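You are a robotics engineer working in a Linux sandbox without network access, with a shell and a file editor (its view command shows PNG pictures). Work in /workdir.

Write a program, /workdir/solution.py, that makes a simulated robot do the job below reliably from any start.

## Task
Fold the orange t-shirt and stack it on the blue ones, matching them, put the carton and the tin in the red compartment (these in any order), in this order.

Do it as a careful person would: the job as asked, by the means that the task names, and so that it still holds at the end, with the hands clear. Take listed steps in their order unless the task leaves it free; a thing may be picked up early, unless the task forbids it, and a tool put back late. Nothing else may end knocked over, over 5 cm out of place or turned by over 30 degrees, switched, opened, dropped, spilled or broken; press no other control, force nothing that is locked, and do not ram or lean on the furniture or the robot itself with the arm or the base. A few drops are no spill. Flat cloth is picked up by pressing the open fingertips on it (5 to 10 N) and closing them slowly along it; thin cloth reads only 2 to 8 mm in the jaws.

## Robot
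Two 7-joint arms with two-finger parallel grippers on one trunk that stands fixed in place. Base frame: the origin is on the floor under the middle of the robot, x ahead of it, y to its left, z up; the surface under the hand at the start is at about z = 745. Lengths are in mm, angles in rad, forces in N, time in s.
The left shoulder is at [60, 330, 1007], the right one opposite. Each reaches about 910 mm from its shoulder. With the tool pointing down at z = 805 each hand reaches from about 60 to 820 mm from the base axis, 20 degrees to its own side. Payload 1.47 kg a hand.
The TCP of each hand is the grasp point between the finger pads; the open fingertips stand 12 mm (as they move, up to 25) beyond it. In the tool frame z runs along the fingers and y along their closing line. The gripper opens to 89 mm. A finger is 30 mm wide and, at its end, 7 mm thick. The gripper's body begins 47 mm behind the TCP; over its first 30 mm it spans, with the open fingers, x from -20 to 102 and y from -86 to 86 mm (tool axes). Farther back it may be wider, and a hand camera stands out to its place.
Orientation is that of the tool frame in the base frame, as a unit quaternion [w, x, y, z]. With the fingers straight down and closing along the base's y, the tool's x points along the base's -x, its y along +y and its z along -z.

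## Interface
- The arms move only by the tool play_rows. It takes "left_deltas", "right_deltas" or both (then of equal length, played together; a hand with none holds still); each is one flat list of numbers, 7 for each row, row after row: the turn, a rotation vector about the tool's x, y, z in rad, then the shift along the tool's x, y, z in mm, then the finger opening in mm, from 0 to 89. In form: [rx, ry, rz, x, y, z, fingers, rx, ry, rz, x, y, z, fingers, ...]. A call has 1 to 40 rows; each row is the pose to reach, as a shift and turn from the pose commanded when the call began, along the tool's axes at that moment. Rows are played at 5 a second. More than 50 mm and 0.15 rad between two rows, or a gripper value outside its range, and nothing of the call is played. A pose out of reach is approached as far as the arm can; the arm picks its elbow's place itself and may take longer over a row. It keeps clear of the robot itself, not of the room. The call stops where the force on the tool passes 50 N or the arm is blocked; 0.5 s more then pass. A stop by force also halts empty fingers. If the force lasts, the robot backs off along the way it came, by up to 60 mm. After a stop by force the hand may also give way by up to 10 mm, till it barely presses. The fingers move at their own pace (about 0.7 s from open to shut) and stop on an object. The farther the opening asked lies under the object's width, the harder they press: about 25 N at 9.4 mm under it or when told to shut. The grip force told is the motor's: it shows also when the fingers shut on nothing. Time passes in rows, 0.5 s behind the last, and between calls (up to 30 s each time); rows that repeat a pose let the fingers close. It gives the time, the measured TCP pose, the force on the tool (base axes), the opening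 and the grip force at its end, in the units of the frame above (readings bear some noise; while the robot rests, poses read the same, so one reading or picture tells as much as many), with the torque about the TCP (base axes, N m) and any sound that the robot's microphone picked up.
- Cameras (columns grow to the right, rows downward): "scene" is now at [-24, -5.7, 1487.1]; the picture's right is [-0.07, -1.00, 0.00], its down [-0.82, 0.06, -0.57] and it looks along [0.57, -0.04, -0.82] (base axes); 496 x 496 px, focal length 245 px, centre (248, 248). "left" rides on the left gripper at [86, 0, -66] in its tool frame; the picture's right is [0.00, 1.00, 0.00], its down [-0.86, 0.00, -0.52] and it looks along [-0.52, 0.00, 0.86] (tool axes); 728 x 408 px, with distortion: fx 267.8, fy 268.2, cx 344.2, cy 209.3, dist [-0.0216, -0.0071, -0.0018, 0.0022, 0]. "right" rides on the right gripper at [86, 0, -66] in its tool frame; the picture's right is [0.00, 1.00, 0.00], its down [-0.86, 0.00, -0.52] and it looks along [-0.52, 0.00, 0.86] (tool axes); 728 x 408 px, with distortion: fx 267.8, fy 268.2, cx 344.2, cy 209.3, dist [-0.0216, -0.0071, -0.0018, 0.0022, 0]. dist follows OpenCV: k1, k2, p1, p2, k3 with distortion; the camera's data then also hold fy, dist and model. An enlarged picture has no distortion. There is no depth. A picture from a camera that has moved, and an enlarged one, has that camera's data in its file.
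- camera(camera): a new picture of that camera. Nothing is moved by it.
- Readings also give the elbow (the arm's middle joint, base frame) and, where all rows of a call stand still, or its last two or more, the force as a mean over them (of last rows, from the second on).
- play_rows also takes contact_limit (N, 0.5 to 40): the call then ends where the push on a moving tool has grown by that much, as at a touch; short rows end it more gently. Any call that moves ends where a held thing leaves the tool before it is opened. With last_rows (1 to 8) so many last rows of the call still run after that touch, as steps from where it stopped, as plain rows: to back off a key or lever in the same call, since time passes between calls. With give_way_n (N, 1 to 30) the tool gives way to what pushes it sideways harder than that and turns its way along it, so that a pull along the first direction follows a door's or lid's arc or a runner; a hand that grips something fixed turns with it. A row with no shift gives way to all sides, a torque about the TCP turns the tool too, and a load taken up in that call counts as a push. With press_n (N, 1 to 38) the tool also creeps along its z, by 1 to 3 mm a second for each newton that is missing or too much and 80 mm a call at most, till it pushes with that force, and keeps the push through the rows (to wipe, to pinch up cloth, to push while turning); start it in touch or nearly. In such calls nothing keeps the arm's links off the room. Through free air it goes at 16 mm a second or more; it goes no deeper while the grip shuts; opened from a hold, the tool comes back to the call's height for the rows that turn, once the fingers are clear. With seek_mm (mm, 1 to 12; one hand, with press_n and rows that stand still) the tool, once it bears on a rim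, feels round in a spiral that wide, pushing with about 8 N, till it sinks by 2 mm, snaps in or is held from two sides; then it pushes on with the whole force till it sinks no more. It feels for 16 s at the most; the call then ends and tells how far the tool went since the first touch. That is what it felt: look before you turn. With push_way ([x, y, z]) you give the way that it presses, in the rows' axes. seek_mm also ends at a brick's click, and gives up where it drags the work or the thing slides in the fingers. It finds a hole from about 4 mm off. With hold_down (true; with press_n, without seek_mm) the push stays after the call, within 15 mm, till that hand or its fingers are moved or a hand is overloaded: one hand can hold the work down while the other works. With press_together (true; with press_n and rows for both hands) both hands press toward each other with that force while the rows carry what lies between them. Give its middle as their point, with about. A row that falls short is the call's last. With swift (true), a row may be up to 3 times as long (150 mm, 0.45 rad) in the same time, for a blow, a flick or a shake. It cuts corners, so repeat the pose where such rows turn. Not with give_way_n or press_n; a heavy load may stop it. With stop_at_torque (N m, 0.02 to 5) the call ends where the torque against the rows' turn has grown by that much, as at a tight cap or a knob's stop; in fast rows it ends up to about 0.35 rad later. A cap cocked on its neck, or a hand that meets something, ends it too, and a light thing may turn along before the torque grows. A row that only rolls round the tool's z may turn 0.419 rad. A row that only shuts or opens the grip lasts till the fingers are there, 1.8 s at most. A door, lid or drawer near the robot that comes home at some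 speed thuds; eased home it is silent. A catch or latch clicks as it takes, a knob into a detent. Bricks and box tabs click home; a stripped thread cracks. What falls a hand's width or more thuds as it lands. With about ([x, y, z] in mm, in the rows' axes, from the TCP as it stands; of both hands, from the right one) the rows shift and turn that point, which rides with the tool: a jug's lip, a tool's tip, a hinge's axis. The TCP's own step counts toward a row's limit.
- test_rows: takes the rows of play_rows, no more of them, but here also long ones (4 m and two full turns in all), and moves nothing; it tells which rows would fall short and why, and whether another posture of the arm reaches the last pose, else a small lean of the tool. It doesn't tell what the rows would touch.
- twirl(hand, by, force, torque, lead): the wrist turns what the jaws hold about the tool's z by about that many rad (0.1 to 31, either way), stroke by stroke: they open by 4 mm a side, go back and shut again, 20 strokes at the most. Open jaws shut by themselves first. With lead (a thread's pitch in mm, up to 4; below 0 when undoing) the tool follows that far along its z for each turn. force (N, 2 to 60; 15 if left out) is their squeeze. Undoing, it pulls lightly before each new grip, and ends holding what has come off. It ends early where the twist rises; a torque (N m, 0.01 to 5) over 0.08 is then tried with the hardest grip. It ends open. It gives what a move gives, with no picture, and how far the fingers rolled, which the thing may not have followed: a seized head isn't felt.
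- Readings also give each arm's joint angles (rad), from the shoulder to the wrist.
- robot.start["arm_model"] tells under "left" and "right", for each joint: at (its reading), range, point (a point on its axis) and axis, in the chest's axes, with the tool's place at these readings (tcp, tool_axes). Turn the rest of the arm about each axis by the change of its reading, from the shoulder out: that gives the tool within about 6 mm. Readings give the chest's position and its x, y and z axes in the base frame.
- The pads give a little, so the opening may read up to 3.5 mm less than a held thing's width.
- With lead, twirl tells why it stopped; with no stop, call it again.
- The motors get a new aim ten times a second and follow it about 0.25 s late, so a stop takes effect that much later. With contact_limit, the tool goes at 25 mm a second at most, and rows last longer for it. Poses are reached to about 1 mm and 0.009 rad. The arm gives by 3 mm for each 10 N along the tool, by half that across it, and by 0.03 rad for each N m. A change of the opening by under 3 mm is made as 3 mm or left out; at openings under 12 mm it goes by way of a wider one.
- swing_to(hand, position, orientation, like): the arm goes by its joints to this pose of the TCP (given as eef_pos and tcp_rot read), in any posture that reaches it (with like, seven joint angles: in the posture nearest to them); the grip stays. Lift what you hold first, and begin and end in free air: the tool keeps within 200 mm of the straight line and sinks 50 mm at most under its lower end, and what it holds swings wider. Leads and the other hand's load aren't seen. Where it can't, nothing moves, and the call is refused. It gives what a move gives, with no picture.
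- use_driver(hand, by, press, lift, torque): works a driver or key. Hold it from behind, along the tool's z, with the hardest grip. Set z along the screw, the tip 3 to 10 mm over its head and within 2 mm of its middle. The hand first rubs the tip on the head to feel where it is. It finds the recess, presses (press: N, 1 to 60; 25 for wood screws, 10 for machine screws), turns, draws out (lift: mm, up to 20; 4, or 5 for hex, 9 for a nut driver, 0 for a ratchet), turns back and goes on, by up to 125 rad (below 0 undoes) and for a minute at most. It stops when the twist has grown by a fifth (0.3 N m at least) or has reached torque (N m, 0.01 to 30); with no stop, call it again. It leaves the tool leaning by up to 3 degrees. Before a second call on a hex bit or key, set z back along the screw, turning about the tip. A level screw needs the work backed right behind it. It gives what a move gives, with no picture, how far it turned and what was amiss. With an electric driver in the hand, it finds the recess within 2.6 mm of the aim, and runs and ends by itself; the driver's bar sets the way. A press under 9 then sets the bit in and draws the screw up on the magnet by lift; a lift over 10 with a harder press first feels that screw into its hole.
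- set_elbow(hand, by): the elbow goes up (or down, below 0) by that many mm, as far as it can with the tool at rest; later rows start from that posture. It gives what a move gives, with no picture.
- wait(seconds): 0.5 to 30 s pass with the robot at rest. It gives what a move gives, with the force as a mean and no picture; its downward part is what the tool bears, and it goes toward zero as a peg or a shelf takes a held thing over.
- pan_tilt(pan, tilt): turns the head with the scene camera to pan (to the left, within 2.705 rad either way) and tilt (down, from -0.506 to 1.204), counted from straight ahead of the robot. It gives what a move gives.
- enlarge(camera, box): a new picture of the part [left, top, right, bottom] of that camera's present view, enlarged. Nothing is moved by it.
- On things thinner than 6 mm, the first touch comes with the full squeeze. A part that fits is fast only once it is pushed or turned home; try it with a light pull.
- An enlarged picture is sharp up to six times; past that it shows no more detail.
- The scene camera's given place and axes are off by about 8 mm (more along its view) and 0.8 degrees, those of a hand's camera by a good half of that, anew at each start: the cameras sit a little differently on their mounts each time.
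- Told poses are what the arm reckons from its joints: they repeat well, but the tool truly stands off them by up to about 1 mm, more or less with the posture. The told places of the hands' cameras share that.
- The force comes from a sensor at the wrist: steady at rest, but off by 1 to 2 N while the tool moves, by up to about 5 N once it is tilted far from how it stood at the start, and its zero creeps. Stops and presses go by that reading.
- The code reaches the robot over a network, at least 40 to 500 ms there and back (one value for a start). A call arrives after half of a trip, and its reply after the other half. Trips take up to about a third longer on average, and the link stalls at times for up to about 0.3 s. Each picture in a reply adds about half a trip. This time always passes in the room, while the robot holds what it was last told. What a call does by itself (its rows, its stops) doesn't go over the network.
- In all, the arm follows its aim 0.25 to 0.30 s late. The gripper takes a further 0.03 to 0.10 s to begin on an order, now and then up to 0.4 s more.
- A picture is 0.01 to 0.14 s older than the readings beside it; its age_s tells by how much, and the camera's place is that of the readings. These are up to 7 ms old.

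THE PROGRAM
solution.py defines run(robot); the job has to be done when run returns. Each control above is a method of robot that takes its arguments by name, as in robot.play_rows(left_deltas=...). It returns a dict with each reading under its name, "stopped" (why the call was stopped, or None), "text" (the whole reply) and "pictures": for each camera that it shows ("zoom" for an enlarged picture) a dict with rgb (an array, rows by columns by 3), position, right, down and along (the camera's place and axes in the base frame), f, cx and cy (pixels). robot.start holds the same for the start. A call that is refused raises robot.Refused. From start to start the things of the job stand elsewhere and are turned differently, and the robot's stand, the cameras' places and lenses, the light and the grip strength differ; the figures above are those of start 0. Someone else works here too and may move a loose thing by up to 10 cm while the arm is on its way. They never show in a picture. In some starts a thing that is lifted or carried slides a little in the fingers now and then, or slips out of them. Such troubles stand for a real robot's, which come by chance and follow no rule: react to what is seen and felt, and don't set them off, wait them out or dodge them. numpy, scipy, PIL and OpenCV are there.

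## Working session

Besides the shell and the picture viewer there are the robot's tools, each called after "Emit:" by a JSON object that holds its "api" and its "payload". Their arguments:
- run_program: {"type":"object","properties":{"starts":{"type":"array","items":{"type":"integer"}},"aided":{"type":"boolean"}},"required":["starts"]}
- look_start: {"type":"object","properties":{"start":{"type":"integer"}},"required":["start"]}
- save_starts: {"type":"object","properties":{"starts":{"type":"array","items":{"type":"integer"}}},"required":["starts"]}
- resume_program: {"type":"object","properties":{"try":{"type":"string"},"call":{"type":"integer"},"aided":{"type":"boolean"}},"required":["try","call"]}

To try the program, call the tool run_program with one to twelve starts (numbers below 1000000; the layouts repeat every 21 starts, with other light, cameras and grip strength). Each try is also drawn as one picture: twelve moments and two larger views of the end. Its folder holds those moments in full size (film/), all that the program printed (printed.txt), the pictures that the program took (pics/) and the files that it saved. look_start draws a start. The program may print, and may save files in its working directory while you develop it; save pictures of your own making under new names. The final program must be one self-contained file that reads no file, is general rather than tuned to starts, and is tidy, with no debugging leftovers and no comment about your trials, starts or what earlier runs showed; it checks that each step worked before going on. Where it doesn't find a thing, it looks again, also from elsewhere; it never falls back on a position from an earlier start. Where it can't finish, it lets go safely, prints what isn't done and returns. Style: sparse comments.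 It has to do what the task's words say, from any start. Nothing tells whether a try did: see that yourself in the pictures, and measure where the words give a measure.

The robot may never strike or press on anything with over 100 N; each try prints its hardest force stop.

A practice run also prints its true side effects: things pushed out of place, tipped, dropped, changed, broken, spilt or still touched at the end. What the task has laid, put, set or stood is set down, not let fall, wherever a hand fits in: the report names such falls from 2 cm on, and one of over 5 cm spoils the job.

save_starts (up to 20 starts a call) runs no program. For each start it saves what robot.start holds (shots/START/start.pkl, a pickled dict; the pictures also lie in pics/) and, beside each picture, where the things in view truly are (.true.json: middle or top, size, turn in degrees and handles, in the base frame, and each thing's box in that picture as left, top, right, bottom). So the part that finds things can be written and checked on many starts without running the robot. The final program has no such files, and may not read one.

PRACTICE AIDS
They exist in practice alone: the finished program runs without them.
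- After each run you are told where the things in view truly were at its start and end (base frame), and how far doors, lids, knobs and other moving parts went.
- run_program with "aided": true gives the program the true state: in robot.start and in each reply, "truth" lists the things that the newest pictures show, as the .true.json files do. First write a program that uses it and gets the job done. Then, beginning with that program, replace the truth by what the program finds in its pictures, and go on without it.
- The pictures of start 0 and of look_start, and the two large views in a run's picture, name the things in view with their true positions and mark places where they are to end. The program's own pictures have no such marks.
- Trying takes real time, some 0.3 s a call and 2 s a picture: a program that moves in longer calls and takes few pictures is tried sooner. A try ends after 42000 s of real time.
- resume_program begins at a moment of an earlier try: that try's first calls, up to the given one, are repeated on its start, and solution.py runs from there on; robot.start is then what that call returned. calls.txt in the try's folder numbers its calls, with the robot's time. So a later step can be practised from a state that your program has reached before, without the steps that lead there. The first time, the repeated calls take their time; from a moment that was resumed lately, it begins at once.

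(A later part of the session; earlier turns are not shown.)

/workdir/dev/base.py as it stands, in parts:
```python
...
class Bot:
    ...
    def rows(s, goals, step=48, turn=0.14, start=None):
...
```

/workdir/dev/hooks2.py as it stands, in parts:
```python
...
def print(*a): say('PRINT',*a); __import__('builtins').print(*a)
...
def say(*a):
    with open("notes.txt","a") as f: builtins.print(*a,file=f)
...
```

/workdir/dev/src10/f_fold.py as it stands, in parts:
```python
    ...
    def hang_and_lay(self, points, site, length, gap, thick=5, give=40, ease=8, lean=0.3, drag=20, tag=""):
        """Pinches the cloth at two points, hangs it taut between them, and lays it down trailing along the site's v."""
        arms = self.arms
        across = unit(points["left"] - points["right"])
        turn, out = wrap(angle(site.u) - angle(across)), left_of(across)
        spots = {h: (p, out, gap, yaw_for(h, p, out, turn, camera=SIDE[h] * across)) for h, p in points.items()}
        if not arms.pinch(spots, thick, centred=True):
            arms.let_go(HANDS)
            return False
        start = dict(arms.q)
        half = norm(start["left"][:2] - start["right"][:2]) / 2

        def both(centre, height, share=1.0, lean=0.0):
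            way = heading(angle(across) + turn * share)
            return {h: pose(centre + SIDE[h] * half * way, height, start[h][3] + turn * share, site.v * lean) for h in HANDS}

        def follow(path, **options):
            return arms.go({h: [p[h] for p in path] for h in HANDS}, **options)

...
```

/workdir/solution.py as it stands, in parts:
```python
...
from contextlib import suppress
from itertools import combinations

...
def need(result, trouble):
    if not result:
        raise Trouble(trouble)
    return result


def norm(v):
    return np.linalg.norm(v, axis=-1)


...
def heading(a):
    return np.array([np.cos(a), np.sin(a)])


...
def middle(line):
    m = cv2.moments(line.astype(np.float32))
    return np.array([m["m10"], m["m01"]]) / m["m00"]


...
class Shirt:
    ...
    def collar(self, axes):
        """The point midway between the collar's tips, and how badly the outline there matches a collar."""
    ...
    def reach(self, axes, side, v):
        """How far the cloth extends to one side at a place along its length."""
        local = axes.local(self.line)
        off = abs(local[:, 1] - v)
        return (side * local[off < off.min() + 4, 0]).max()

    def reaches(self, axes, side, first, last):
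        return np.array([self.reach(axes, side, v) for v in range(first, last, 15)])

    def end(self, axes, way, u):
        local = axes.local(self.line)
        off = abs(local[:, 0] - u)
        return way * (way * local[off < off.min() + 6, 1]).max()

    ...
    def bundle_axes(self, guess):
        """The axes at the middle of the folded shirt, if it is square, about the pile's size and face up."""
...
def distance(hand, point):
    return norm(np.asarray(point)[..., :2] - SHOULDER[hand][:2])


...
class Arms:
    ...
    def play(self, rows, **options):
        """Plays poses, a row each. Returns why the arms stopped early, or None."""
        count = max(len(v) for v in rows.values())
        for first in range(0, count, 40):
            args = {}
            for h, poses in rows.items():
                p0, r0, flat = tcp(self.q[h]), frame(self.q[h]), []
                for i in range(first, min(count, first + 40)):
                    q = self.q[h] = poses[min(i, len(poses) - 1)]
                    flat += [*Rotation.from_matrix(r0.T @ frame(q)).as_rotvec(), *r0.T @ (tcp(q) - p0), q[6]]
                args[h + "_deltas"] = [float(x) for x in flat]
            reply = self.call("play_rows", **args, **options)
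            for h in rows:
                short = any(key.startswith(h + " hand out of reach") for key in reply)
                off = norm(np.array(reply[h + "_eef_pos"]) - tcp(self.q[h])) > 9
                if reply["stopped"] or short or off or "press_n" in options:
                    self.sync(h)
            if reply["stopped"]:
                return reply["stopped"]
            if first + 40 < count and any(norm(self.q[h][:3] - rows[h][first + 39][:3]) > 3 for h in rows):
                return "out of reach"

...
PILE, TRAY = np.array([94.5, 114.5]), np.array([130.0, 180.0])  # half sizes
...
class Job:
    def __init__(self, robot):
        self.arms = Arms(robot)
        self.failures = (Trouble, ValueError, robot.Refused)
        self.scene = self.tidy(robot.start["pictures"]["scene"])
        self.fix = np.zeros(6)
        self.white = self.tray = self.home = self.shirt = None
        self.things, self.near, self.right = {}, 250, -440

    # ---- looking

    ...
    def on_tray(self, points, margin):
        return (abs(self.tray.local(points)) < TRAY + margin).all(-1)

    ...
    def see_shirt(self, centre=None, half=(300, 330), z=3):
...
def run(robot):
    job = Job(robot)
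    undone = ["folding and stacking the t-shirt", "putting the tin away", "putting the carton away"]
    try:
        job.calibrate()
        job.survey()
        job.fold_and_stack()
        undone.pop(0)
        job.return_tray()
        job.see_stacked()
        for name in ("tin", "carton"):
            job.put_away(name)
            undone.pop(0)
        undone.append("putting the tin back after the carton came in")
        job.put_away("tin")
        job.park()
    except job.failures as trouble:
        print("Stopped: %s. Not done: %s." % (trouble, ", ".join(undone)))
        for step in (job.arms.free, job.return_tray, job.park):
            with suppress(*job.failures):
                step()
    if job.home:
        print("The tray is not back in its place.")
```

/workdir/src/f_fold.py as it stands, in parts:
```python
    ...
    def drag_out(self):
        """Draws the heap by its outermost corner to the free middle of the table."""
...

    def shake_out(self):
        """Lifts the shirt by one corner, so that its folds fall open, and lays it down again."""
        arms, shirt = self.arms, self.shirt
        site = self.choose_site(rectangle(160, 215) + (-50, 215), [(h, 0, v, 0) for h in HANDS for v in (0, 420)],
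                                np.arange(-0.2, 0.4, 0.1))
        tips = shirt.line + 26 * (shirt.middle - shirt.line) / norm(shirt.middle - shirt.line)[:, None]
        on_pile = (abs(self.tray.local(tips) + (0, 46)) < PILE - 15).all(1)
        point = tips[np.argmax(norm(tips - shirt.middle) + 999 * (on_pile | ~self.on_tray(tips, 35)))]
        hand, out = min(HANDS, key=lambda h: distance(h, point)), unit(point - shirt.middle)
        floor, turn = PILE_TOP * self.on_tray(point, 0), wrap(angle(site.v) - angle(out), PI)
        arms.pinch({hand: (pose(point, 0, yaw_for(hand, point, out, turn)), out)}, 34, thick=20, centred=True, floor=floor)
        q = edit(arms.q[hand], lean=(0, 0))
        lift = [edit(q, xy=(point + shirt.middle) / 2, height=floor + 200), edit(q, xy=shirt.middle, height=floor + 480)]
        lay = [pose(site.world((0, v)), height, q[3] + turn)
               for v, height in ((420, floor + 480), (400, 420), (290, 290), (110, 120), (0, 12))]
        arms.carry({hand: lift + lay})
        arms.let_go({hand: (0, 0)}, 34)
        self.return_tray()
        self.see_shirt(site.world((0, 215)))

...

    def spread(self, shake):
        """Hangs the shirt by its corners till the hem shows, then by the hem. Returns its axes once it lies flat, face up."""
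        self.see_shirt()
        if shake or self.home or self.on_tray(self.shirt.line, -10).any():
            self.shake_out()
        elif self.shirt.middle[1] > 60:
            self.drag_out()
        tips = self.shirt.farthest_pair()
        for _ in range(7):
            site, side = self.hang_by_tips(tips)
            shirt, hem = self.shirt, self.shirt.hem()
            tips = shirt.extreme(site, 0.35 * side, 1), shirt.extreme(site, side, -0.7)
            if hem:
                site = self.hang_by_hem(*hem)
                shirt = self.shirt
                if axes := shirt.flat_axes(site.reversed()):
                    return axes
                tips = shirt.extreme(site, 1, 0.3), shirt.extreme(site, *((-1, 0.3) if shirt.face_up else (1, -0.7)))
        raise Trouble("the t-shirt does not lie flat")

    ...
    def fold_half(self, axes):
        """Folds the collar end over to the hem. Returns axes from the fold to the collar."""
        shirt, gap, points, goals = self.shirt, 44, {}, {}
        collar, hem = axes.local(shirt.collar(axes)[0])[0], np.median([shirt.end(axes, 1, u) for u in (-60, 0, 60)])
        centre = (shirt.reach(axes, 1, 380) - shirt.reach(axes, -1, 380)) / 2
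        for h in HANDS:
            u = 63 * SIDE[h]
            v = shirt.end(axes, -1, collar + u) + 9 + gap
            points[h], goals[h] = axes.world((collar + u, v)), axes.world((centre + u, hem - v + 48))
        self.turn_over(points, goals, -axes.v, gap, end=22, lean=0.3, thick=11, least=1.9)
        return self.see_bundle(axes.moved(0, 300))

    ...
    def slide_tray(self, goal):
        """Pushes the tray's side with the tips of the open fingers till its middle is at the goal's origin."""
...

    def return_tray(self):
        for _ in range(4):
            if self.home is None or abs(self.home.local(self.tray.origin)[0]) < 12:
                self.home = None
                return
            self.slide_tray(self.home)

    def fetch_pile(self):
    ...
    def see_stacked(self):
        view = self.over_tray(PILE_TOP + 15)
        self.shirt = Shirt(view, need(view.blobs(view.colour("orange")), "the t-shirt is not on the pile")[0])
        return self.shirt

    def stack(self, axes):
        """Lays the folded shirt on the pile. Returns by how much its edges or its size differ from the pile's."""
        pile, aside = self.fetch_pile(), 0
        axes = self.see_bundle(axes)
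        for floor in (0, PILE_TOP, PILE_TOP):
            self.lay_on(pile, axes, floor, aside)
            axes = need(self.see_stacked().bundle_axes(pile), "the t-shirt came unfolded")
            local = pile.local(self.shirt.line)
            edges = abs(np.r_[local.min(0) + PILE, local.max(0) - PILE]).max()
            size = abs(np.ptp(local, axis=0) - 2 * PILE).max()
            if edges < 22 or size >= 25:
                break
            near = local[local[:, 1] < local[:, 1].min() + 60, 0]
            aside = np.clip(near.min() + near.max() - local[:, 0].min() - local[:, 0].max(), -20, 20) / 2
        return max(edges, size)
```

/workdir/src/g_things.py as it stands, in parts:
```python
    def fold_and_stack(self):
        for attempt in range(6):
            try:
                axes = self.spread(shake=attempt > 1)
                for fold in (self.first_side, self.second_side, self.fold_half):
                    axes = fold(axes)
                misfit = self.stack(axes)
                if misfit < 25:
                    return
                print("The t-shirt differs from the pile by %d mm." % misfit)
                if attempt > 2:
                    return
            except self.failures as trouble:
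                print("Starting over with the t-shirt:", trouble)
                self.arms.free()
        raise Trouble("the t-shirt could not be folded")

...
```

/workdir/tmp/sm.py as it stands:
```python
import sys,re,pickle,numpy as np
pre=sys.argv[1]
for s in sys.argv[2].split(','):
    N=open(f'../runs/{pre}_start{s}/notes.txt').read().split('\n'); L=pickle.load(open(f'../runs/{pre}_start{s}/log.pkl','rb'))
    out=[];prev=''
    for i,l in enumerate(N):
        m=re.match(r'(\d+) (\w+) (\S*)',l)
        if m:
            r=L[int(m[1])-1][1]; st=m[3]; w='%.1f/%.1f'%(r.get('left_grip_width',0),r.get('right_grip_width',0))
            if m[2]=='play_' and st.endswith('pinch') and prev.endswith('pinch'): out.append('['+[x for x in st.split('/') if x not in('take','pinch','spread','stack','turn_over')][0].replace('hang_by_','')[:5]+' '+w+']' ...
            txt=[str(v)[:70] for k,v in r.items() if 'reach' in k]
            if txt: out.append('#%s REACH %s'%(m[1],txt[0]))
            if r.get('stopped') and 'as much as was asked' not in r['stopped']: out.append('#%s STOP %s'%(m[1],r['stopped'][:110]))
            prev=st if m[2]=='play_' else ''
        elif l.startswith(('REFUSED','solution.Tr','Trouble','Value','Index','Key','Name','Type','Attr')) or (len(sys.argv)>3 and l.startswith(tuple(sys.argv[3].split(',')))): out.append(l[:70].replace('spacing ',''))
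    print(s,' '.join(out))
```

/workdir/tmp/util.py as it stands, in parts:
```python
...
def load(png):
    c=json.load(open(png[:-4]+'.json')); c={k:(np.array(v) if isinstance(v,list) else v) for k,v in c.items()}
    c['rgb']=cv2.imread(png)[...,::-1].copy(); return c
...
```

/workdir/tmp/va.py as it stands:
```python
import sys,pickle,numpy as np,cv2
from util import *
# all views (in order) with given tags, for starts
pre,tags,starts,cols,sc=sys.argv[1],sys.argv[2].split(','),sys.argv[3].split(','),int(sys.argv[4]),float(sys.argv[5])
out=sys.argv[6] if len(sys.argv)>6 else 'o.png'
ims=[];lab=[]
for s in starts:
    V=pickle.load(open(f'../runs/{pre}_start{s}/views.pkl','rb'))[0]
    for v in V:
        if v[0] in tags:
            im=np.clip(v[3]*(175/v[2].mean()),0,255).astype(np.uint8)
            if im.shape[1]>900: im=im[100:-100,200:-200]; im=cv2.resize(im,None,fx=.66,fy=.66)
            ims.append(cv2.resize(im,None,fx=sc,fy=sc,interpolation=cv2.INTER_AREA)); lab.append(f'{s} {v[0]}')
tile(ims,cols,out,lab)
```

View /workdir/tmp/o.png

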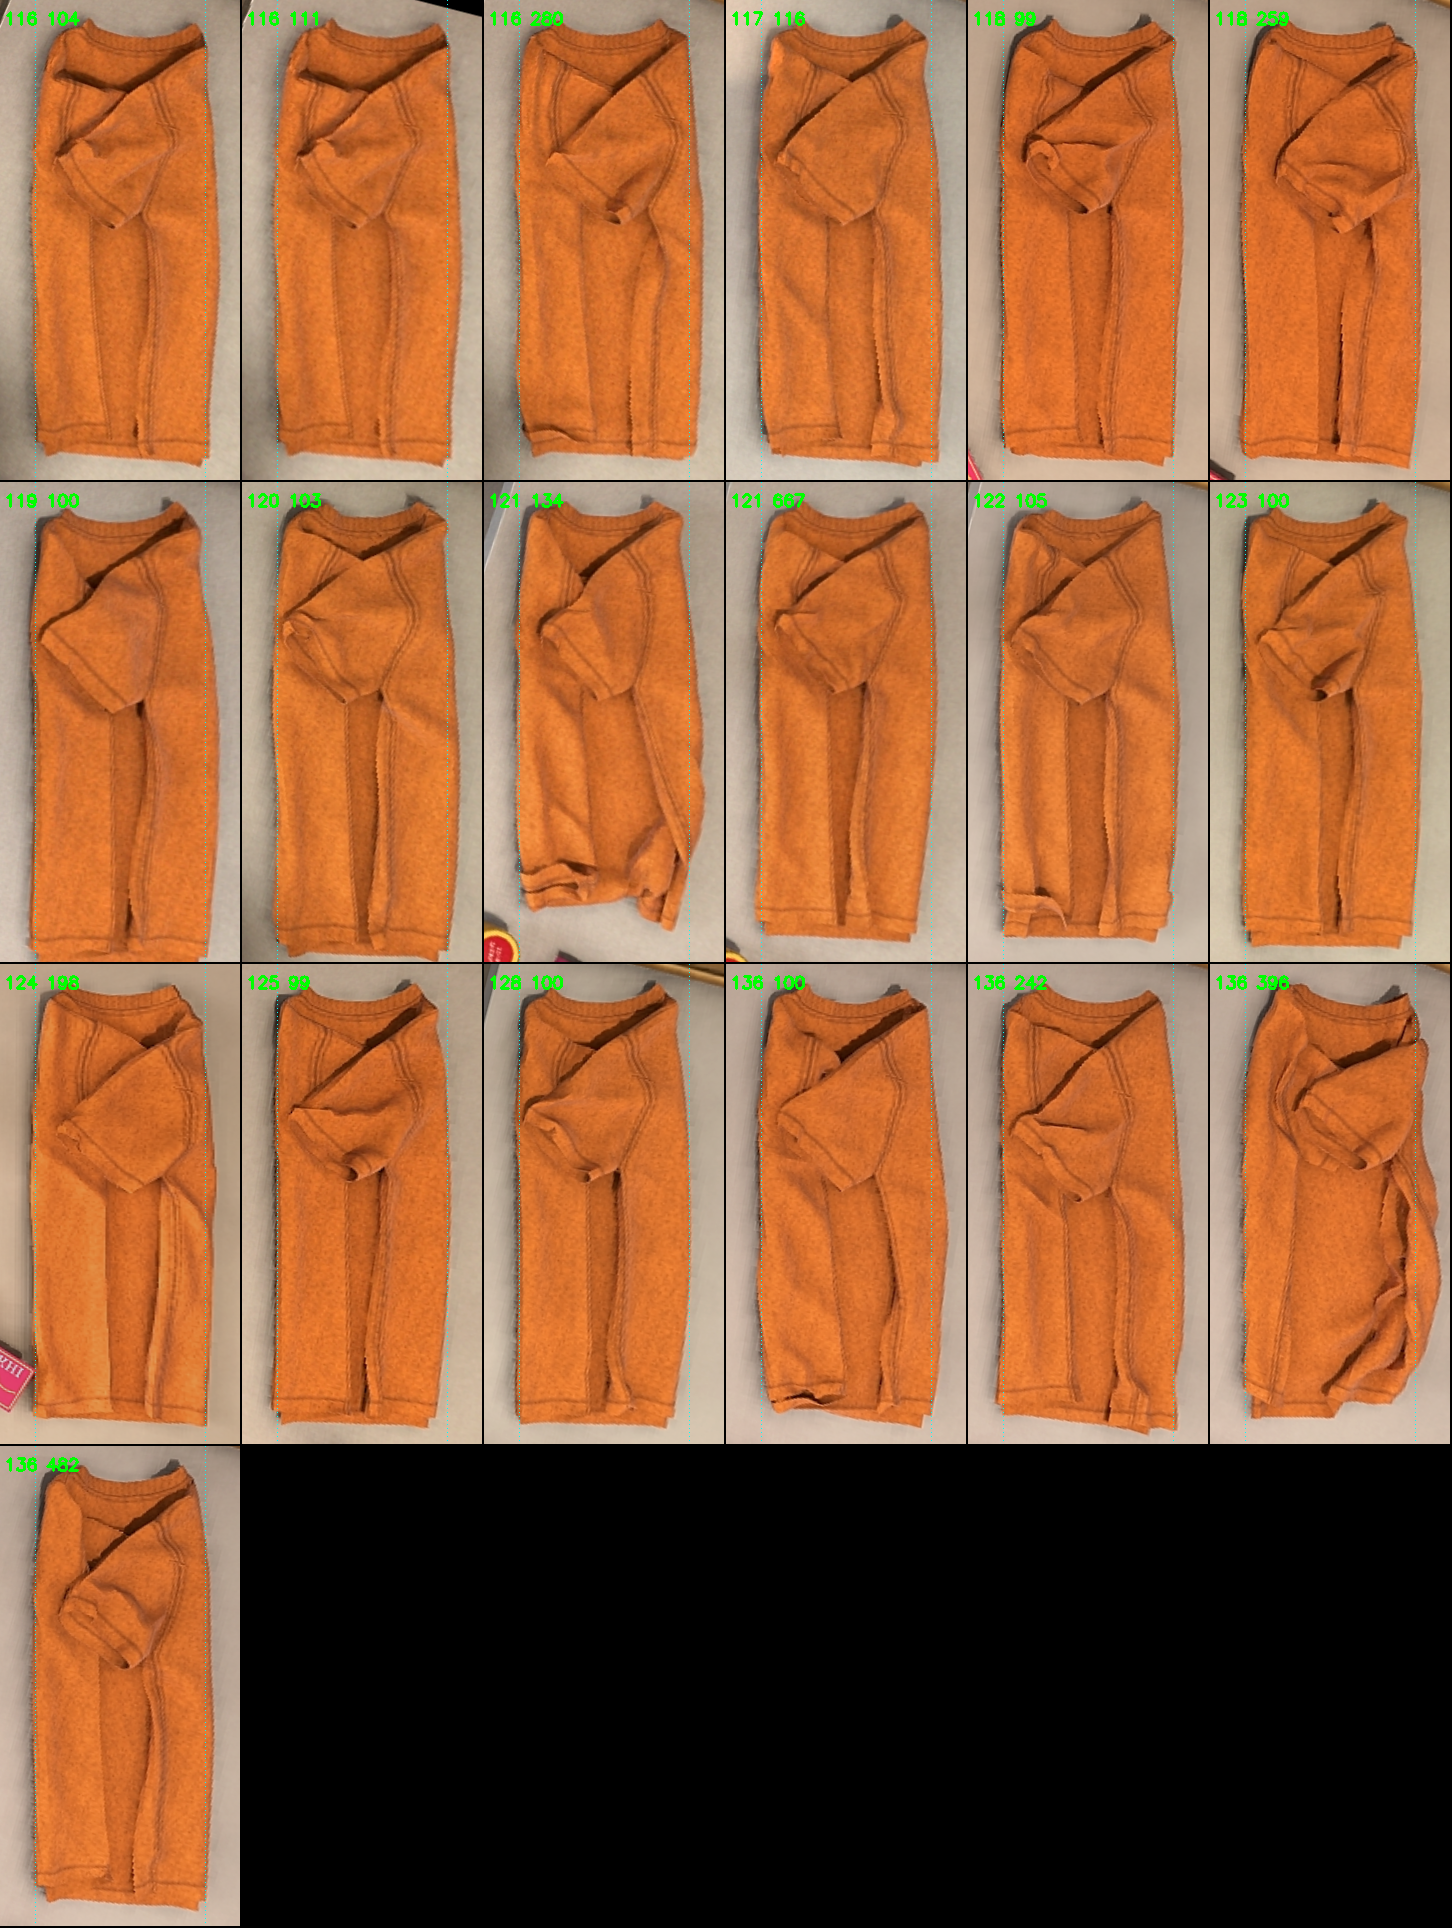

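```bash
cd /workdir; cp -r src dev/src_1; cat > tmp/sub.py <<'E'
import glob
def sub(old,new):
    n=0
    for p in sorted(glob.glob('/workdir/src/*.py')):
        s=open(p).read()
        if old in s:
            n+=s.count(old); open(p,'w').write(s.replace(old,new))
    if n!=1: print('!!',n,old[:70])
E
cd tmp; python - <<'E'
from sub import sub
sub('''    def shake_out(self):
        """Lifts the shirt by one corner, so that its folds fall open, and lays it down again."""
        arms, shirt = self.arms, self.shirt
''','''    def shake_out(self):
        """Lifts the shirt by one corner, another each time, so that its folds fall open, and lays it down again."""
        arms, shirt = self.arms, self.see_stacked() if self.on_tray(self.shirt.middle, 0) else self.shirt
''')
sub('''        tips = shirt.line + 26 * (shirt.middle - shirt.line) / norm(shirt.middle - shirt.line)[:, None]
        on_pile = (abs(self.tray.local(tips) + (0, 46)) < PILE - 15).all(1)
        point = tips[np.argmax(norm(tips - shirt.middle) + 999 * (on_pile | ~self.on_tray(tips, 35)))]
''','''        tips = shirt.line + 30 * (shirt.middle - shirt.line) / norm(shirt.middle - shirt.line)[:, None]
        clear = (abs(self.tray.local(tips) + (0, 46)) < PILE - 15).all(1) | ~self.on_tray(tips, 35)
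        far = np.maximum(720, np.minimum(distance("left", tips), distance("right", tips)))
        point = tips[np.argmax(norm(tips - shirt.middle) + 0.3 * tips @ heading(next(self.corners)) - 2 * far + 999 * clear)]
''')
sub('from itertools import combinations','from itertools import combinations, count')
sub('''        self.things, self.near, self.right = {}, 250, -440
''','''        self.things, self.near, self.right = {}, 250, -440
        self.corners = count(0.6, 2.4)
''')
sub('''        count = max(len(v) for v in rows.values())
        for first in range(0, count, 40):''','''        total = max(len(v) for v in rows.values())
        for first in range(0, total, 40):''')
sub('range(first, min(count, first + 40))','range(first, min(total, first + 40))')
sub('if first + 40 < count and','if first + 40 < total and')
sub('    def spread(self, shake):','    def spread(self, attempt):')
sub('''        self.see_shirt()
        if shake or self.home or self.on_tray(self.shirt.line, -10).any():
            self.shake_out()
        elif self.shirt.middle[1] > 60:
            self.drag_out()
''','''        shirt = self.see_shirt()
        by_tray = self.tray_moved() or self.on_tray(shirt.line, -10).any()
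        if not by_tray and attempt % 3 < 2 and (shirt.middle[1] > 60 or distance("right", shirt.middle) > 660):
            self.drag_out()
        elif by_tray or attempt > 1:
            self.shake_out()
''')
sub('''        collar, hem = axes.local(shirt.collar(axes)[0])[0], np.median([shirt.end(axes, 1, u) for u in (-60, 0, 60)])
        centre = (shirt.reach(axes, 1, 380) - shirt.reach(axes, -1, 380)) / 2
''','''        collar, hem = axes.local(shirt.collar(axes)[0])[0], np.median([shirt.end(axes, 1, u) for u in (-60, 0, 60)])
        chest, waist = (shirt.centre(axes, *rows) for rows in ((45, 110), (260, 400)))
        centre = waist + (collar - chest) / 2
''')
sub('''    def end(self, axes, way, u):''','''    def centre(self, axes, first, last):
        return (self.reaches(axes, 1, first, last).max() - self.reaches(axes, -1, first, last).max()) / 2

    def end(self, axes, way, u):''')
sub('''    def return_tray(self):
        for _ in range(4):
            if self.home is None or abs(self.home.local(self.tray.origin)[0]) < 12:
                self.home = None
                return
            self.slide_tray(self.home)
''','''    def tray_moved(self):
        return self.home is not None and abs(self.home.local(self.tray.origin)[0]) > 12

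    def return_tray(self):
        for _ in range(4):
            if self.tray_moved():
                self.slide_tray(self.home)
''')
sub('''    if job.home:
        print(''','''    if job.tray_moved():
        print(''')
sub('''        """Lays the folded shirt on the pile. Returns by how much its edges or its size differ from the pile's."""''',
'''        """Lays the folded shirt on the pile. Returns whether it matches in size and edges, with nothing sticking out."""''')
sub('''            axes = need(self.see_stacked().bundle_axes(pile), "the t-shirt came unfolded")
            local = pile.local(self.shirt.line)
            edges = abs(np.r_[local.min(0) + PILE, local.max(0) - PILE]).max()
            size = abs(np.ptp(local, axis=0) - 2 * PILE).max()
            if edges < 22 or size >= 25:
                break
''','''            shirt = self.see_stacked()
            axes, local = need(shirt.bundle_axes(pile), "the t-shirt came unfolded"), pile.local(shirt.line)
            sides = [shirt.reaches(axes, side, -100, 90) for side in (1, -1)]
            if (abs(np.ptp(axes.local(shirt.line), axis=0) - 2 * PILE).max() > 23
                    or max(side.max() - np.median(side) for side in sides) > 14):
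                break
            if abs(np.r_[local.min(0) + PILE, local.max(0) - PILE]).max() < 21:
                return True
''')
sub('''        return max(edges, size)
''','''        return False

''')
sub('''        for attempt in range(6):
            try:
                axes = self.spread(shake=attempt > 1)
''','''        for attempt in range(10):
            try:
                axes = self.spread(attempt)
''')
sub('''                misfit = self.stack(axes)
                if misfit < 25:
                    return
                print("The t-shirt differs from the pile by %d mm." % misfit)
                if attempt > 2:
                    return
''','''                if self.stack(axes):
                    return
                print("The t-shirt does not match the pile closely.")
                if attempt > 6:
                    return
                self.return_tray()
''')
E
cd ..; tail -3 src/f_fold.py | cat -A | cut -c1-80; head -3 src/g_things.py; cat src/*.py | grep -n "def fold_and_stack" -B4; cat src/*.py | awk 'length>131'
cat > dev/v21.py <<'E'
def variant(robot):
    n=number(robot); say('variant',n,n%2)
    st=Job.stack; c=[0]
    def stack(s,axes):
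        r=st(s,axes); say('misfit ok' if r else 'misfit BAD'); c[0]+=1
        if c[0]>1: s.return_tray(); raise KeyError('end')
        s.corners=count((0.6,2.6)[n%2],2.4)
        return False
    Job.stack=stack
E
cat src/*.py dev/hooks2.py > solution.py; timeout 500 python tmp/dry.py 0,2 2>&1 | tail; head -c 600 dev/fp.py; cat tmp/dry.py
```

```text
        return False$
$
$
    def fold_and_stack(self):
        for attempt in range(10):
            try:
1024-            aside = np.clip(near.min() + near.max() - local[:, 0].min() - local[:, 0].max(), -20, 20) / 2
1025-        return False
1026-
1027-
1028:    def fold_and_stack(self):
0 235.9 [] - | -/- | -/- | .00,.02/- c176 | -/- | .00,.26/.00,.26 c153 | .00,.24/.00,.24 c168 [(64, 145), (82, 133)] [] 
2 234.9 [] .02,.10 | -/- | -/- | .01,.04/- c190 | -/- | .00,.26/.00,.26 c164 | .00,.24/.00,.24 c168 [] [] 
import pickle,sys,numpy as np,glob
FP={}
for f in glob.glob('/workdir/shots/*/start.pkl'):
    s=pickle.load(open(f,'rb')); FP[(float(s['left_eef_pos'][0]),round(float(np.sum(s['pictures']['scene']['position'])),1))]=int(f.split('/')[-2])
print('FP=%r\ndef number(robot): return FP.get((float(robot.start["left_eef_pos"][0]),round(float(np.sum(robot.start["pictures"]["scene"]["position"])),1)),-1)'%FP)
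import sys,os,importlib; sys.path[:0]=['/workdir','/workdir/dev']
from mock2 import Mock2; import solution as S, numpy as np
for n in map(int,sys.argv[1].split(',')):
    importlib.reload(S)
    if os.path.exists('notes.txt'): os.remove('notes.txt')
    m=Mock2(n,S); f=S.Job.choose_site; m.sites=[]
    def g(s,*a): m.sites.append(f(s,*a)); return m.sites[-1]
    S.Job.choose_site=g; leans=[]; p=S.Arms.pinch
    def pinch(s,spots,*a,**k):
        r=p(s,spots,*a,**k); leans.append('/'.join('%.2f,%.2f'%(abs(s.q[h][4:6]@spots[h][1]),abs(s.q[h][4:6]@S.left_of(spots[h][1]))) for h in spots).replace('0.00,0.00','-').replace('0.','.')+(' c%d'%S.clearance(s.q) if len(spots)>1 and S.clearance(s.q)<200 else '')); return r
    S.Arms.pinch=pinch; pl=S.Arms.play; low=[]
    def play(s,rows,**k):
        if len(rows)>1:
            c=min(S.clearance(dict(left=a,right=b)) for a,b in zip(rows['left'],rows['right']))
            if c<145: low.append((len(S.LOG),round(c)))
        return pl(s,rows,**k)
    S.Arms.play=play
    S.run(m); t=open('notes.txt').read()
    print(n,m.st['t'],[l[5:] for l in t.split('\n') if l.startswith('site')],' | '.join(leans),low,[l for l in t.split('\n') if l.startswith(('PRINT',))],t[t.index('Traceback'):][-700:] if 'Traceback' in t else '')
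```

```bash
cd /workdir; python - <<'E'
s=open('src/f_fold.py').read().rstrip('\n')+'\n\n'; open('src/f_fold.py','w').write(s)
E
cat src/*.py | grep -n "def fold_and_stack" -B3; sed -i 's/n=number(robot); /n=int(round(robot.start["left_eef_pos"][0]*10)); /' dev/v21.py; cat src/*.py dev/hooks2.py dev/v21.py > solution.py; python -c "import solution"; python - <<'E'
import pickle
print([(n,int(round(pickle.load(open(f'/workdir/shots/{n}/start.pkl','rb'))["left_eef_pos"][0]*10))%2) for n in (19,10,16,13,11,2,8,3,1,15)])
E
df -h /workdir | tail -1
```

```text
1024-            aside = np.clip(near.min() + near.max() - local[:, 0].min() - local[:, 0].max(), -20, 20) / 2
1025-        return False
1026-
1027:    def fold_and_stack(self):
[(19, 1), (10, 0), (16, 0), (13, 0), (11, 1), (2, 0), (8, 0), (3, 0), (1, 1), (15, 1)]
/dev/vda        252G  6.0G   76G   8% /
```

Emit:
{"api": "run_program", "payload": {"starts": [19,10,16,13,11,2,8,3,1,15], "aided": true}}

```text
start 19: the program ran to its end; ended at 770 s after 271 calls; force stops 0; side effects: none; picture: runs/021_start19/film.png
truly, at the start (base frame, mm): orange t-shirt middle [733.0, 57.0, 777.0], its own corners (two of the hem, then the upper outer ends) [[659.0, 87.0, 746.0], [728.0, 63.0, 746.0], [736.0, -53.0, 746.0], [715.0, 150.0, 746.0]], the middle of its top edge [799.0, 1.0, 750.0], 21% lying open; carton middle [431.0, 101.0, 757.0], turned 16.0 degrees; red compartment top [634.0, -633.0, 750.0], turned -92.0 degrees; tin middle [340.0, 67.0, 758.0], turned -93.0 degrees; folded blue t-shirt middle [454.0, -627.0, 781.0], turned -92.0 degrees; gift tray middle [500.0, -629.0, 756.0], turned -92.0 degrees; folded blue t-shirt middle [459.0, -630.0, 760.0], turned -92.0 degrees
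truly, at the end (base frame, mm): orange t-shirt middle [443.0, -656.0, 804.0], its own corners (two of the hem, then the upper outer ends) [[530.0, -657.0, 803.0], [522.0, -697.0, 800.0], [459.0, -660.0, 796.0], [487.0, -705.0, 811.0]], the middle of its top edge [553.0, -652.0, 794.0], 26% lying open; carton middle [428.0, 100.0, 757.0], turned 15.0 degrees; red compartment top [633.0, -642.0, 750.0], turned -91.0 degrees; tin middle [340.0, 67.0, 758.0], turned -93.0 degrees; folded blue t-shirt middle [453.0, -638.0, 781.0], turned -91.0 degrees; folded blue t-shirt middle [458.0, -640.0, 760.0], turned -91.0 degrees; gift tray middle [500.0, -639.0, 756.0], turned -91.0 degrees
The t-shirt does not match the pile closely.
crash

start 10: the program ran to its end; ended at 688 s after 254 calls; force stops 0; side effects: none; picture: runs/021_start10/film.png
truly, at the start (base frame, mm): orange t-shirt middle [668.0, 290.0, 777.0], its own corners (two of the hem, then the upper outer ends) [[592.0, 314.0, 746.0], [663.0, 295.0, 746.0], [679.0, 180.0, 746.0], [644.0, 381.0, 746.0]], the middle of its top edge [739.0, 239.0, 750.0], 21% lying open; carton middle [408.0, 244.0, 757.0], turned -95.0 degrees; red compartment top [557.0, -475.0, 750.0], turned -90.0 degrees; tin middle [325.0, 260.0, 758.0], turned -56.0 degrees
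truly, at the end (base frame, mm): orange t-shirt middle [380.0, -475.0, 805.0], its own corners (two of the hem, then the upper outer ends) [[460.0, -455.0, 805.0], [458.0, -516.0, 799.0], [395.0, -523.0, 800.0], [439.0, -512.0, 815.0]], the middle of its top edge [484.0, -463.0, 793.0], 27% lying open; carton middle [408.0, 244.0, 757.0], turned -95.0 degrees; red compartment top [564.0, -474.0, 750.0], turned -90.0 degrees; tin middle [325.0, 260.0, 758.0], turned -56.0 degrees; folded blue t-shirt middle [384.0, -473.0, 781.0], turned -90.0 degrees; folded blue t-shirt middle [389.0, -475.0, 760.0], turned -90.0 degrees; gift tray middle [430.0, -474.0, 756.0], turned -90.0 degrees
The t-shirt does not match the pile closely.
crash

start 16: the program ran to its end; ended at 2045 s after 640 calls; force stops 0; side effects: none; picture: runs/021_start16/film.png
truly, at the start (base frame, mm): orange t-shirt middle [729.0, 184.0, 777.0], its own corners (two of the hem, then the upper outer ends) [[655.0, 153.0, 746.0], [721.0, 185.0, 746.0], [809.0, 108.0, 746.0], [651.0, 238.0, 746.0]], the middle of its top edge [815.0, 191.0, 750.0], 21% lying open; carton middle [525.0, 166.0, 757.0], turned -166.0 degrees; red compartment top [670.0, -550.0, 750.0], turned -79.0 degrees; tin middle [420.0, 148.0, 758.0], turned -101.0 degrees
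truly, at the end (base frame, mm): orange t-shirt middle [483.0, -594.0, 805.0], its own corners (two of the hem, then the upper outer ends) [[549.0, -570.0, 802.0], [559.0, -619.0, 804.0], [528.0, -623.0, 800.0], [547.0, -631.0, 813.0]], the middle of its top edge [587.0, -564.0, 793.0], 27% lying open; carton middle [550.0, 141.0, 757.0], turned -163.0 degrees; red compartment top [670.0, -553.0, 750.0], turned -79.0 degrees; tin middle [420.0, 148.0, 758.0], turned -101.0 degrees; folded blue t-shirt middle [493.0, -587.0, 781.0], turned -79.0 degrees; folded blue t-shirt middle [499.0, -582.0, 760.0], turned -79.0 degrees; gift tray middle [538.0, -578.0, 756.0], turned -79.0 degrees
The t-shirt does not match the pile closely.
Starting over with the t-shirt: the hands would meet
Starting over with the t-shirt: the hands would meet
Starting over with the t-shirt: the second side is not folded neatly
Starting over with the t-shirt: the cloth could not be pinched up
Starting over with the t-shirt: the hands would meet
crash

start 13: the program ran to its end; ended at 705 s after 249 calls; force stops 0; side effects: none; picture: runs/021_start13/film.png
truly, at the start (base frame, mm): orange t-shirt middle [665.0, 196.0, 777.0], its own corners (two of the hem, then the upper outer ends) [[587.0, 180.0, 746.0], [658.0, 198.0, 746.0], [727.0, 104.0, 746.0], [600.0, 264.0, 746.0]], the middle of its top edge [751.0, 185.0, 750.0], 20% lying open; carton middle [388.0, 197.0, 757.0], turned -138.0 degrees; red compartment top [577.0, -470.0, 750.0], turned -89.0 degrees; tin middle [299.0, 256.0, 758.0], turned -98.0 degrees; folded blue t-shirt middle [397.0, -473.0, 781.0], turned -89.0 degrees; folded blue t-shirt middle [404.0, -473.0, 760.0], turned -89.0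 degrees; gift tray middle [443.0, -472.0, 756.0], turned -89.0 degrees
truly, at the end (base frame, mm): orange t-shirt middle [393.0, -481.0, 804.0], its own corners (two of the hem, then the upper outer ends) [[440.0, -458.0, 797.0], [490.0, -547.0, 801.0], [416.0, -463.0, 799.0], [451.0, -523.0, 812.0]], the middle of its top edge [506.0, -486.0, 794.0], 28% lying open; carton middle [388.0, 197.0, 757.0], turned -138.0 degrees; red compartment top [581.0, -472.0, 750.0], turned -89.0 degrees; tin middle [299.0, 256.0, 758.0], turned -98.0 degrees; folded blue t-shirt middle [401.0, -475.0, 781.0], turned -89.0 degrees; folded blue t-shirt middle [408.0, -476.0, 760.0], turned -89.0 degrees; gift tray middle [447.0, -474.0, 756.0], turned -89.0 degrees
The t-shirt does not match the pile closely.
crash

start 11: the program ran to its end; ended at 736 s after 291 calls; force stops 0; side effects: none; picture: runs/021_start11/film.png
truly, at the start (base frame, mm): orange t-shirt middle [627.0, 411.0, 777.0], its own corners (two of the hem, then the upper outer ends) [[551.0, 431.0, 746.0], [622.0, 417.0, 746.0], [645.0, 302.0, 746.0], [599.0, 501.0, 746.0]], the middle of its top edge [701.0, 364.0, 750.0], 20% lying open; carton middle [382.0, 340.0, 757.0], turned 6.0 degrees; red compartment top [574.0, -364.0, 750.0], turned -86.0 degrees; tin middle [294.0, 352.0, 758.0], turned -58.0 degrees
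truly, at the end (base frame, mm): orange t-shirt middle [390.0, -379.0, 806.0], its own corners (two of the hem, then the upper outer ends) [[470.0, -361.0, 802.0], [458.0, -399.0, 801.0], [413.0, -439.0, 805.0], [451.0, -411.0, 818.0]], the middle of its top edge [498.0, -372.0, 793.0], 27% lying open; carton middle [382.0, 340.0, 757.0], turned 6.0 degrees; red compartment top [576.0, -366.0, 750.0], turned -87.0 degrees; tin middle [294.0, 352.0, 758.0], turned -58.0 degrees; folded blue t-shirt middle [396.0, -377.0, 781.0], turned -86.0 degrees; folded blue t-shirt middle [403.0, -375.0, 760.0], turned -86.0 degrees; gift tray middle [442.0, -374.0, 756.0], turned -87.0 degrees
The t-shirt does not match the pile closely.
crash

start 2: the program ran to its end; ended at 781 s after 278 calls; force stops 0; side effects: none; picture: runs/021_start2/film.png
truly, at the start (base frame, mm): orange t-shirt middle [735.0, 321.0, 777.0], its own corners (two of the hem, then the upper outer ends) [[658.0, 304.0, 746.0], [728.0, 323.0, 746.0], [800.0, 231.0, 746.0], [669.0, 388.0, 746.0]], the middle of its top edge [822.0, 311.0, 750.0], 21% lying open; carton middle [470.0, 251.0, 757.0], turned -170.0 degrees; red compartment top [607.0, -425.0, 750.0], turned -90.0 degrees; tin middle [384.0, 328.0, 758.0], turned -70.0 degrees
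truly, at the end (base frame, mm): orange t-shirt middle [416.0, -443.0, 805.0], its own corners (two of the hem, then the upper outer ends) [[497.0, -430.0, 799.0], [500.0, -458.0, 803.0], [414.0, -483.0, 800.0], [466.0, -493.0, 812.0]], the middle of its top edge [515.0, -456.0, 793.0], 25% lying open; carton middle [470.0, 251.0, 757.0], turned -170.0 degrees; red compartment top [609.0, -431.0, 750.0], turned -89.0 degrees; tin middle [384.0, 328.0, 758.0], turned -70.0 degrees; folded blue t-shirt middle [429.0, -434.0, 781.0], turned -89.0 degrees; folded blue t-shirt middle [436.0, -435.0, 760.0], turned -89.0 degrees; gift tray middle [475.0, -433.0, 756.0], turned -89.0 degrees
The t-shirt does not match the pile closely.
crash

start 8: the program ran to its end; ended at 1148 s after 390 calls; force stops 0; side effects: none; picture: runs/021_start8/film.png
truly, at the start (base frame, mm): orange t-shirt middle [703.0, 184.0, 777.0], its own corners (two of the hem, then the upper outer ends) [[624.0, 172.0, 746.0], [696.0, 187.0, 746.0], [761.0, 90.0, 746.0], [641.0, 256.0, 746.0]], the middle of its top edge [789.0, 169.0, 750.0], 21% lying open; carton middle [437.0, 217.0, 757.0], turned 93.0 degrees; red compartment top [634.0, -534.0, 750.0], turned -91.0 degrees; tin middle [358.0, 211.0, 758.0], turned -62.0 degrees
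truly, at the end (base frame, mm): orange t-shirt middle [446.0, -536.0, 805.0], its own corners (two of the hem, then the upper outer ends) [[524.0, -537.0, 804.0], [531.0, -554.0, 806.0], [445.0, -560.0, 800.0], [482.0, -583.0, 809.0]], the middle of its top edge [558.0, -529.0, 793.0], 26% lying open; carton middle [437.0, 217.0, 757.0], turned 93.0 degrees; red compartment top [634.0, -535.0, 750.0], turned -92.0 degrees; tin middle [358.0, 211.0, 758.0], turned -62.0 degrees; folded blue t-shirt middle [455.0, -530.0, 781.0], turned -92.0 degrees; folded blue t-shirt middle [459.0, -533.0, 760.0], turned -92.0 degrees; gift tray middle [500.0, -531.0, 756.0], turned -92.0 degrees
The t-shirt does not match the pile closely.
Starting over with the t-shirt: the first side is not folded neatly
Starting over with the t-shirt: the hands would meet
crash

start 3: the program ran to its end; ended at 857 s after 304 calls; force stops 0; side effects: none; picture: runs/021_start3/film.png
truly, at the start (base frame, mm): orange t-shirt middle [693.0, 149.0, 777.0], its own corners (two of the hem, then the upper outer ends) [[618.0, 124.0, 746.0], [686.0, 151.0, 746.0], [767.0, 67.0, 746.0], [620.0, 209.0, 746.0]], the middle of its top edge [780.0, 150.0, 750.0], 20% lying open; carton middle [381.0, 123.0, 757.0], turned -125.0 degrees; red compartment top [566.0, -589.0, 750.0], turned -94.0 degrees; tin middle [294.0, 145.0, 758.0], turned -98.0 degrees
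truly, at the end (base frame, mm): orange t-shirt middle [379.0, -588.0, 805.0], its own corners (two of the hem, then the upper outer ends) [[454.0, -579.0, 798.0], [459.0, -632.0, 803.0], [426.0, -566.0, 800.0], [424.0, -632.0, 815.0]], the middle of its top edge [485.0, -609.0, 793.0], 27% lying open; carton middle [379.0, 126.0, 757.0], turned -126.0 degrees; red compartment top [567.0, -596.0, 750.0], turned -94.0 degrees; tin middle [294.0, 145.0, 758.0], turned -98.0 degrees; folded blue t-shirt middle [388.0, -583.0, 781.0], turned -94.0 degrees; folded blue t-shirt middle [392.0, -588.0, 760.0], turned -94.0 degrees; gift tray middle [434.0, -586.0, 756.0], turned -94.0 degrees
The t-shirt does not match the pile closely.
crash

start 1: the program ran to its end; ended at 1158 s after 402 calls; force stops 0; side effects: none; picture: runs/021_start1/film.png
truly, at the start (base frame, mm): orange t-shirt middle [584.0, 223.0, 777.0], its own corners (two of the hem, then the upper outer ends) [[510.0, 195.0, 746.0], [577.0, 224.0, 746.0], [660.0, 142.0, 746.0], [509.0, 280.0, 746.0]], the middle of its top edge [671.0, 226.0, 750.0], 21% lying open; carton middle [408.0, 127.0, 757.0], turned 75.0 degrees; red compartment top [576.0, -590.0, 750.0], turned -96.0 degrees; tin middle [277.0, 171.0, 758.0], turned -82.0 degrees
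truly, at the end (base frame, mm): orange t-shirt middle [392.0, -574.0, 804.0], its own corners (two of the hem, then the upper outer ends) [[476.0, -547.0, 799.0], [456.0, -620.0, 804.0], [451.0, -552.0, 800.0], [433.0, -604.0, 806.0]], the middle of its top edge [502.0, -589.0, 793.0], 28% lying open; carton middle [408.0, 127.0, 757.0], turned 75.0 degrees; red compartment top [576.0, -588.0, 750.0], turned -95.0 degrees; tin middle [277.0, 171.0, 758.0], turned -82.0 degrees; folded blue t-shirt middle [397.0, -571.0, 781.0], turned -95.0 degrees; folded blue t-shirt middle [401.0, -577.0, 760.0], turned -95.0 degrees; gift tray middle [443.0, -576.0, 756.0], turned -95.0 degrees
The t-shirt does not match the pile closely.
Starting over with the t-shirt: the hands would meet
Starting over with the t-shirt: the t-shirt does not lie flat
crash

start 15: the program ran to its end; ended at 989 s after 360 calls; force stops 1, the hardest at 61 N; side effects: none; picture: runs/021_start15/film.png
truly, at the start (base frame, mm): orange t-shirt middle [672.0, 324.0, 777.0], its own corners (two of the hem, then the upper outer ends) [[592.0, 328.0, 746.0], [666.0, 328.0, 746.0], [711.0, 221.0, 746.0], [625.0, 407.0, 746.0]], the middle of its top edge [753.0, 293.0, 750.0], 20% lying open; carton middle [431.0, 332.0, 757.0], turned -17.0 degrees; red compartment top [562.0, -391.0, 750.0], turned -93.0 degrees; tin middle [328.0, 305.0, 758.0], turned -105.0 degrees
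truly, at the end (base frame, mm): orange t-shirt middle [380.0, -372.0, 804.0], its own corners (two of the hem, then the upper outer ends) [[461.0, -343.0, 798.0], [443.0, -459.0, 801.0], [390.0, -413.0, 796.0], [436.0, -408.0, 813.0]], the middle of its top edge [485.0, -375.0, 795.0], 30% lying open; carton middle [431.0, 332.0, 757.0], turned -17.0 degrees; red compartment top [565.0, -388.0, 750.0], turned -94.0 degrees; tin middle [328.0, 305.0, 758.0], turned -105.0 degrees; folded blue t-shirt middle [385.0, -376.0, 781.0], turned -93.0 degrees; folded blue t-shirt middle [390.0, -380.0, 760.0], turned -93.0 degrees; gift tray middle [431.0, -379.0, 756.0], turned -94.0 degrees
The t-shirt does not match the pile closely.
Starting over with the t-shirt: a hand was stopped
crash
```

```bash
cd /workdir/tmp; for s in 19 10 16 13 11 2 8 3 1 15; do echo $s $(grep -h "^variant\|^misfit\|^hem\|^flat\|^PRINT St\|KeyError\|Error" ../runs/021_start$s/notes.txt | grep -v raise | sed 's/^variant [0-9]* /v/; s/^hem ok.*/H/; s/^hem NO.*/t/; s/^flat ok.*/F/; s/^flat NO.*/f/; s/^PRINT Starting over with the t-shirt: /!/; s/KeyError.*//' | cut -c1-22); done; grep -n "force on\|passed\|N " ../runs/021_start15/notes.txt | grep -v "as much" | cut -c1-330 | head -5; python sm.py 021 15 PRINT,misfit | fold -w 220; python va.py 021 top 19,10,16,13,11,2,8,3,1,15 6 0.6 o.png
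```

```text
19 v1 H F misfit ok t H f H F misfit ok
10 v0 H F misfit ok t t H F misfit ok
16 v0 H F misfit ok t t !the hands would meet H f t H !the hands would meet t H f H f H F !the second side is no t t !the cloth could not b t t t H !the hands would meet t H f H f H f H F misfit ok
13 v0 H F misfit ok H f H F misfit ok
11 v1 H F misfit ok t H f H f H F misfit ok
2 v0 H F misfit ok t t H f H F misfit ok
8 v0 H F misfit ok H F !the first side is not H f t H f H !the hands would meet H f H F misfit ok
3 v0 H F misfit BAD H f t t t H F misfit ok
1 v1 H F misfit ok t H !the hands would meet t t t t t t t !the t-shirt does not t H f H F misfit ok
15 v1 H F misfit ok t !a hand was stopped H f t H f t H f H F misfit BAD
166:155 play_ spread/hang_by_tips/hang_and_lay/carry t 382.5 real 2527 ('l', [378, 275, 777], [-0.5, -1.5, -1.7], 2.6) ('r', [363, -228, 793], [1.0, -0.7, 6.1], 4.0)  stopped in row 18 (right hand): the force on the tool passed its limit at 61 N (the readings are from after the stop); the commanded pose is now the measured one 
15 [drag_ 3.3/0.0] [tips 4.0/8.9] [hem 3.6/3.3] [first 3.3/3.6] [secon 2.6/1.7] [fold_ 4.0/5.3] [lay_o 7.3/7.6] misfit ok PRINT The t-shirt does not match the pile closely. [shake 39.9/6.3] [tips 5.0/3.3] [tips 2.6/5.9] 
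#155 STOP stopped in row 18 (right hand): the force on the tool passed its limit at 61 N (the readings are from after th PRINT Starting over with the t-shirt: a hand was stopped [shake 29.7/7.9] [tips 5.0/6.3] [hem 4.3/3
.6] [tips 8.2/6.3] [tips 4.3/3.6] [hem 5.3/4.0] [tips 4.3/3.6] [tips 4.0/1.7] [hem 5.0/2.6] [hem 5.0/32.7] [hem 5.0/39.9] [hem 5.0/8.9] [tips 8.2/3.3] [hem 3.3/8.9] [first 3.6/3.6] [secon 3.3/2.0] [fold_ 5.0/4.3] [lay_o 
6.9/7.6] misfit BAD KeyError: 'end'
```

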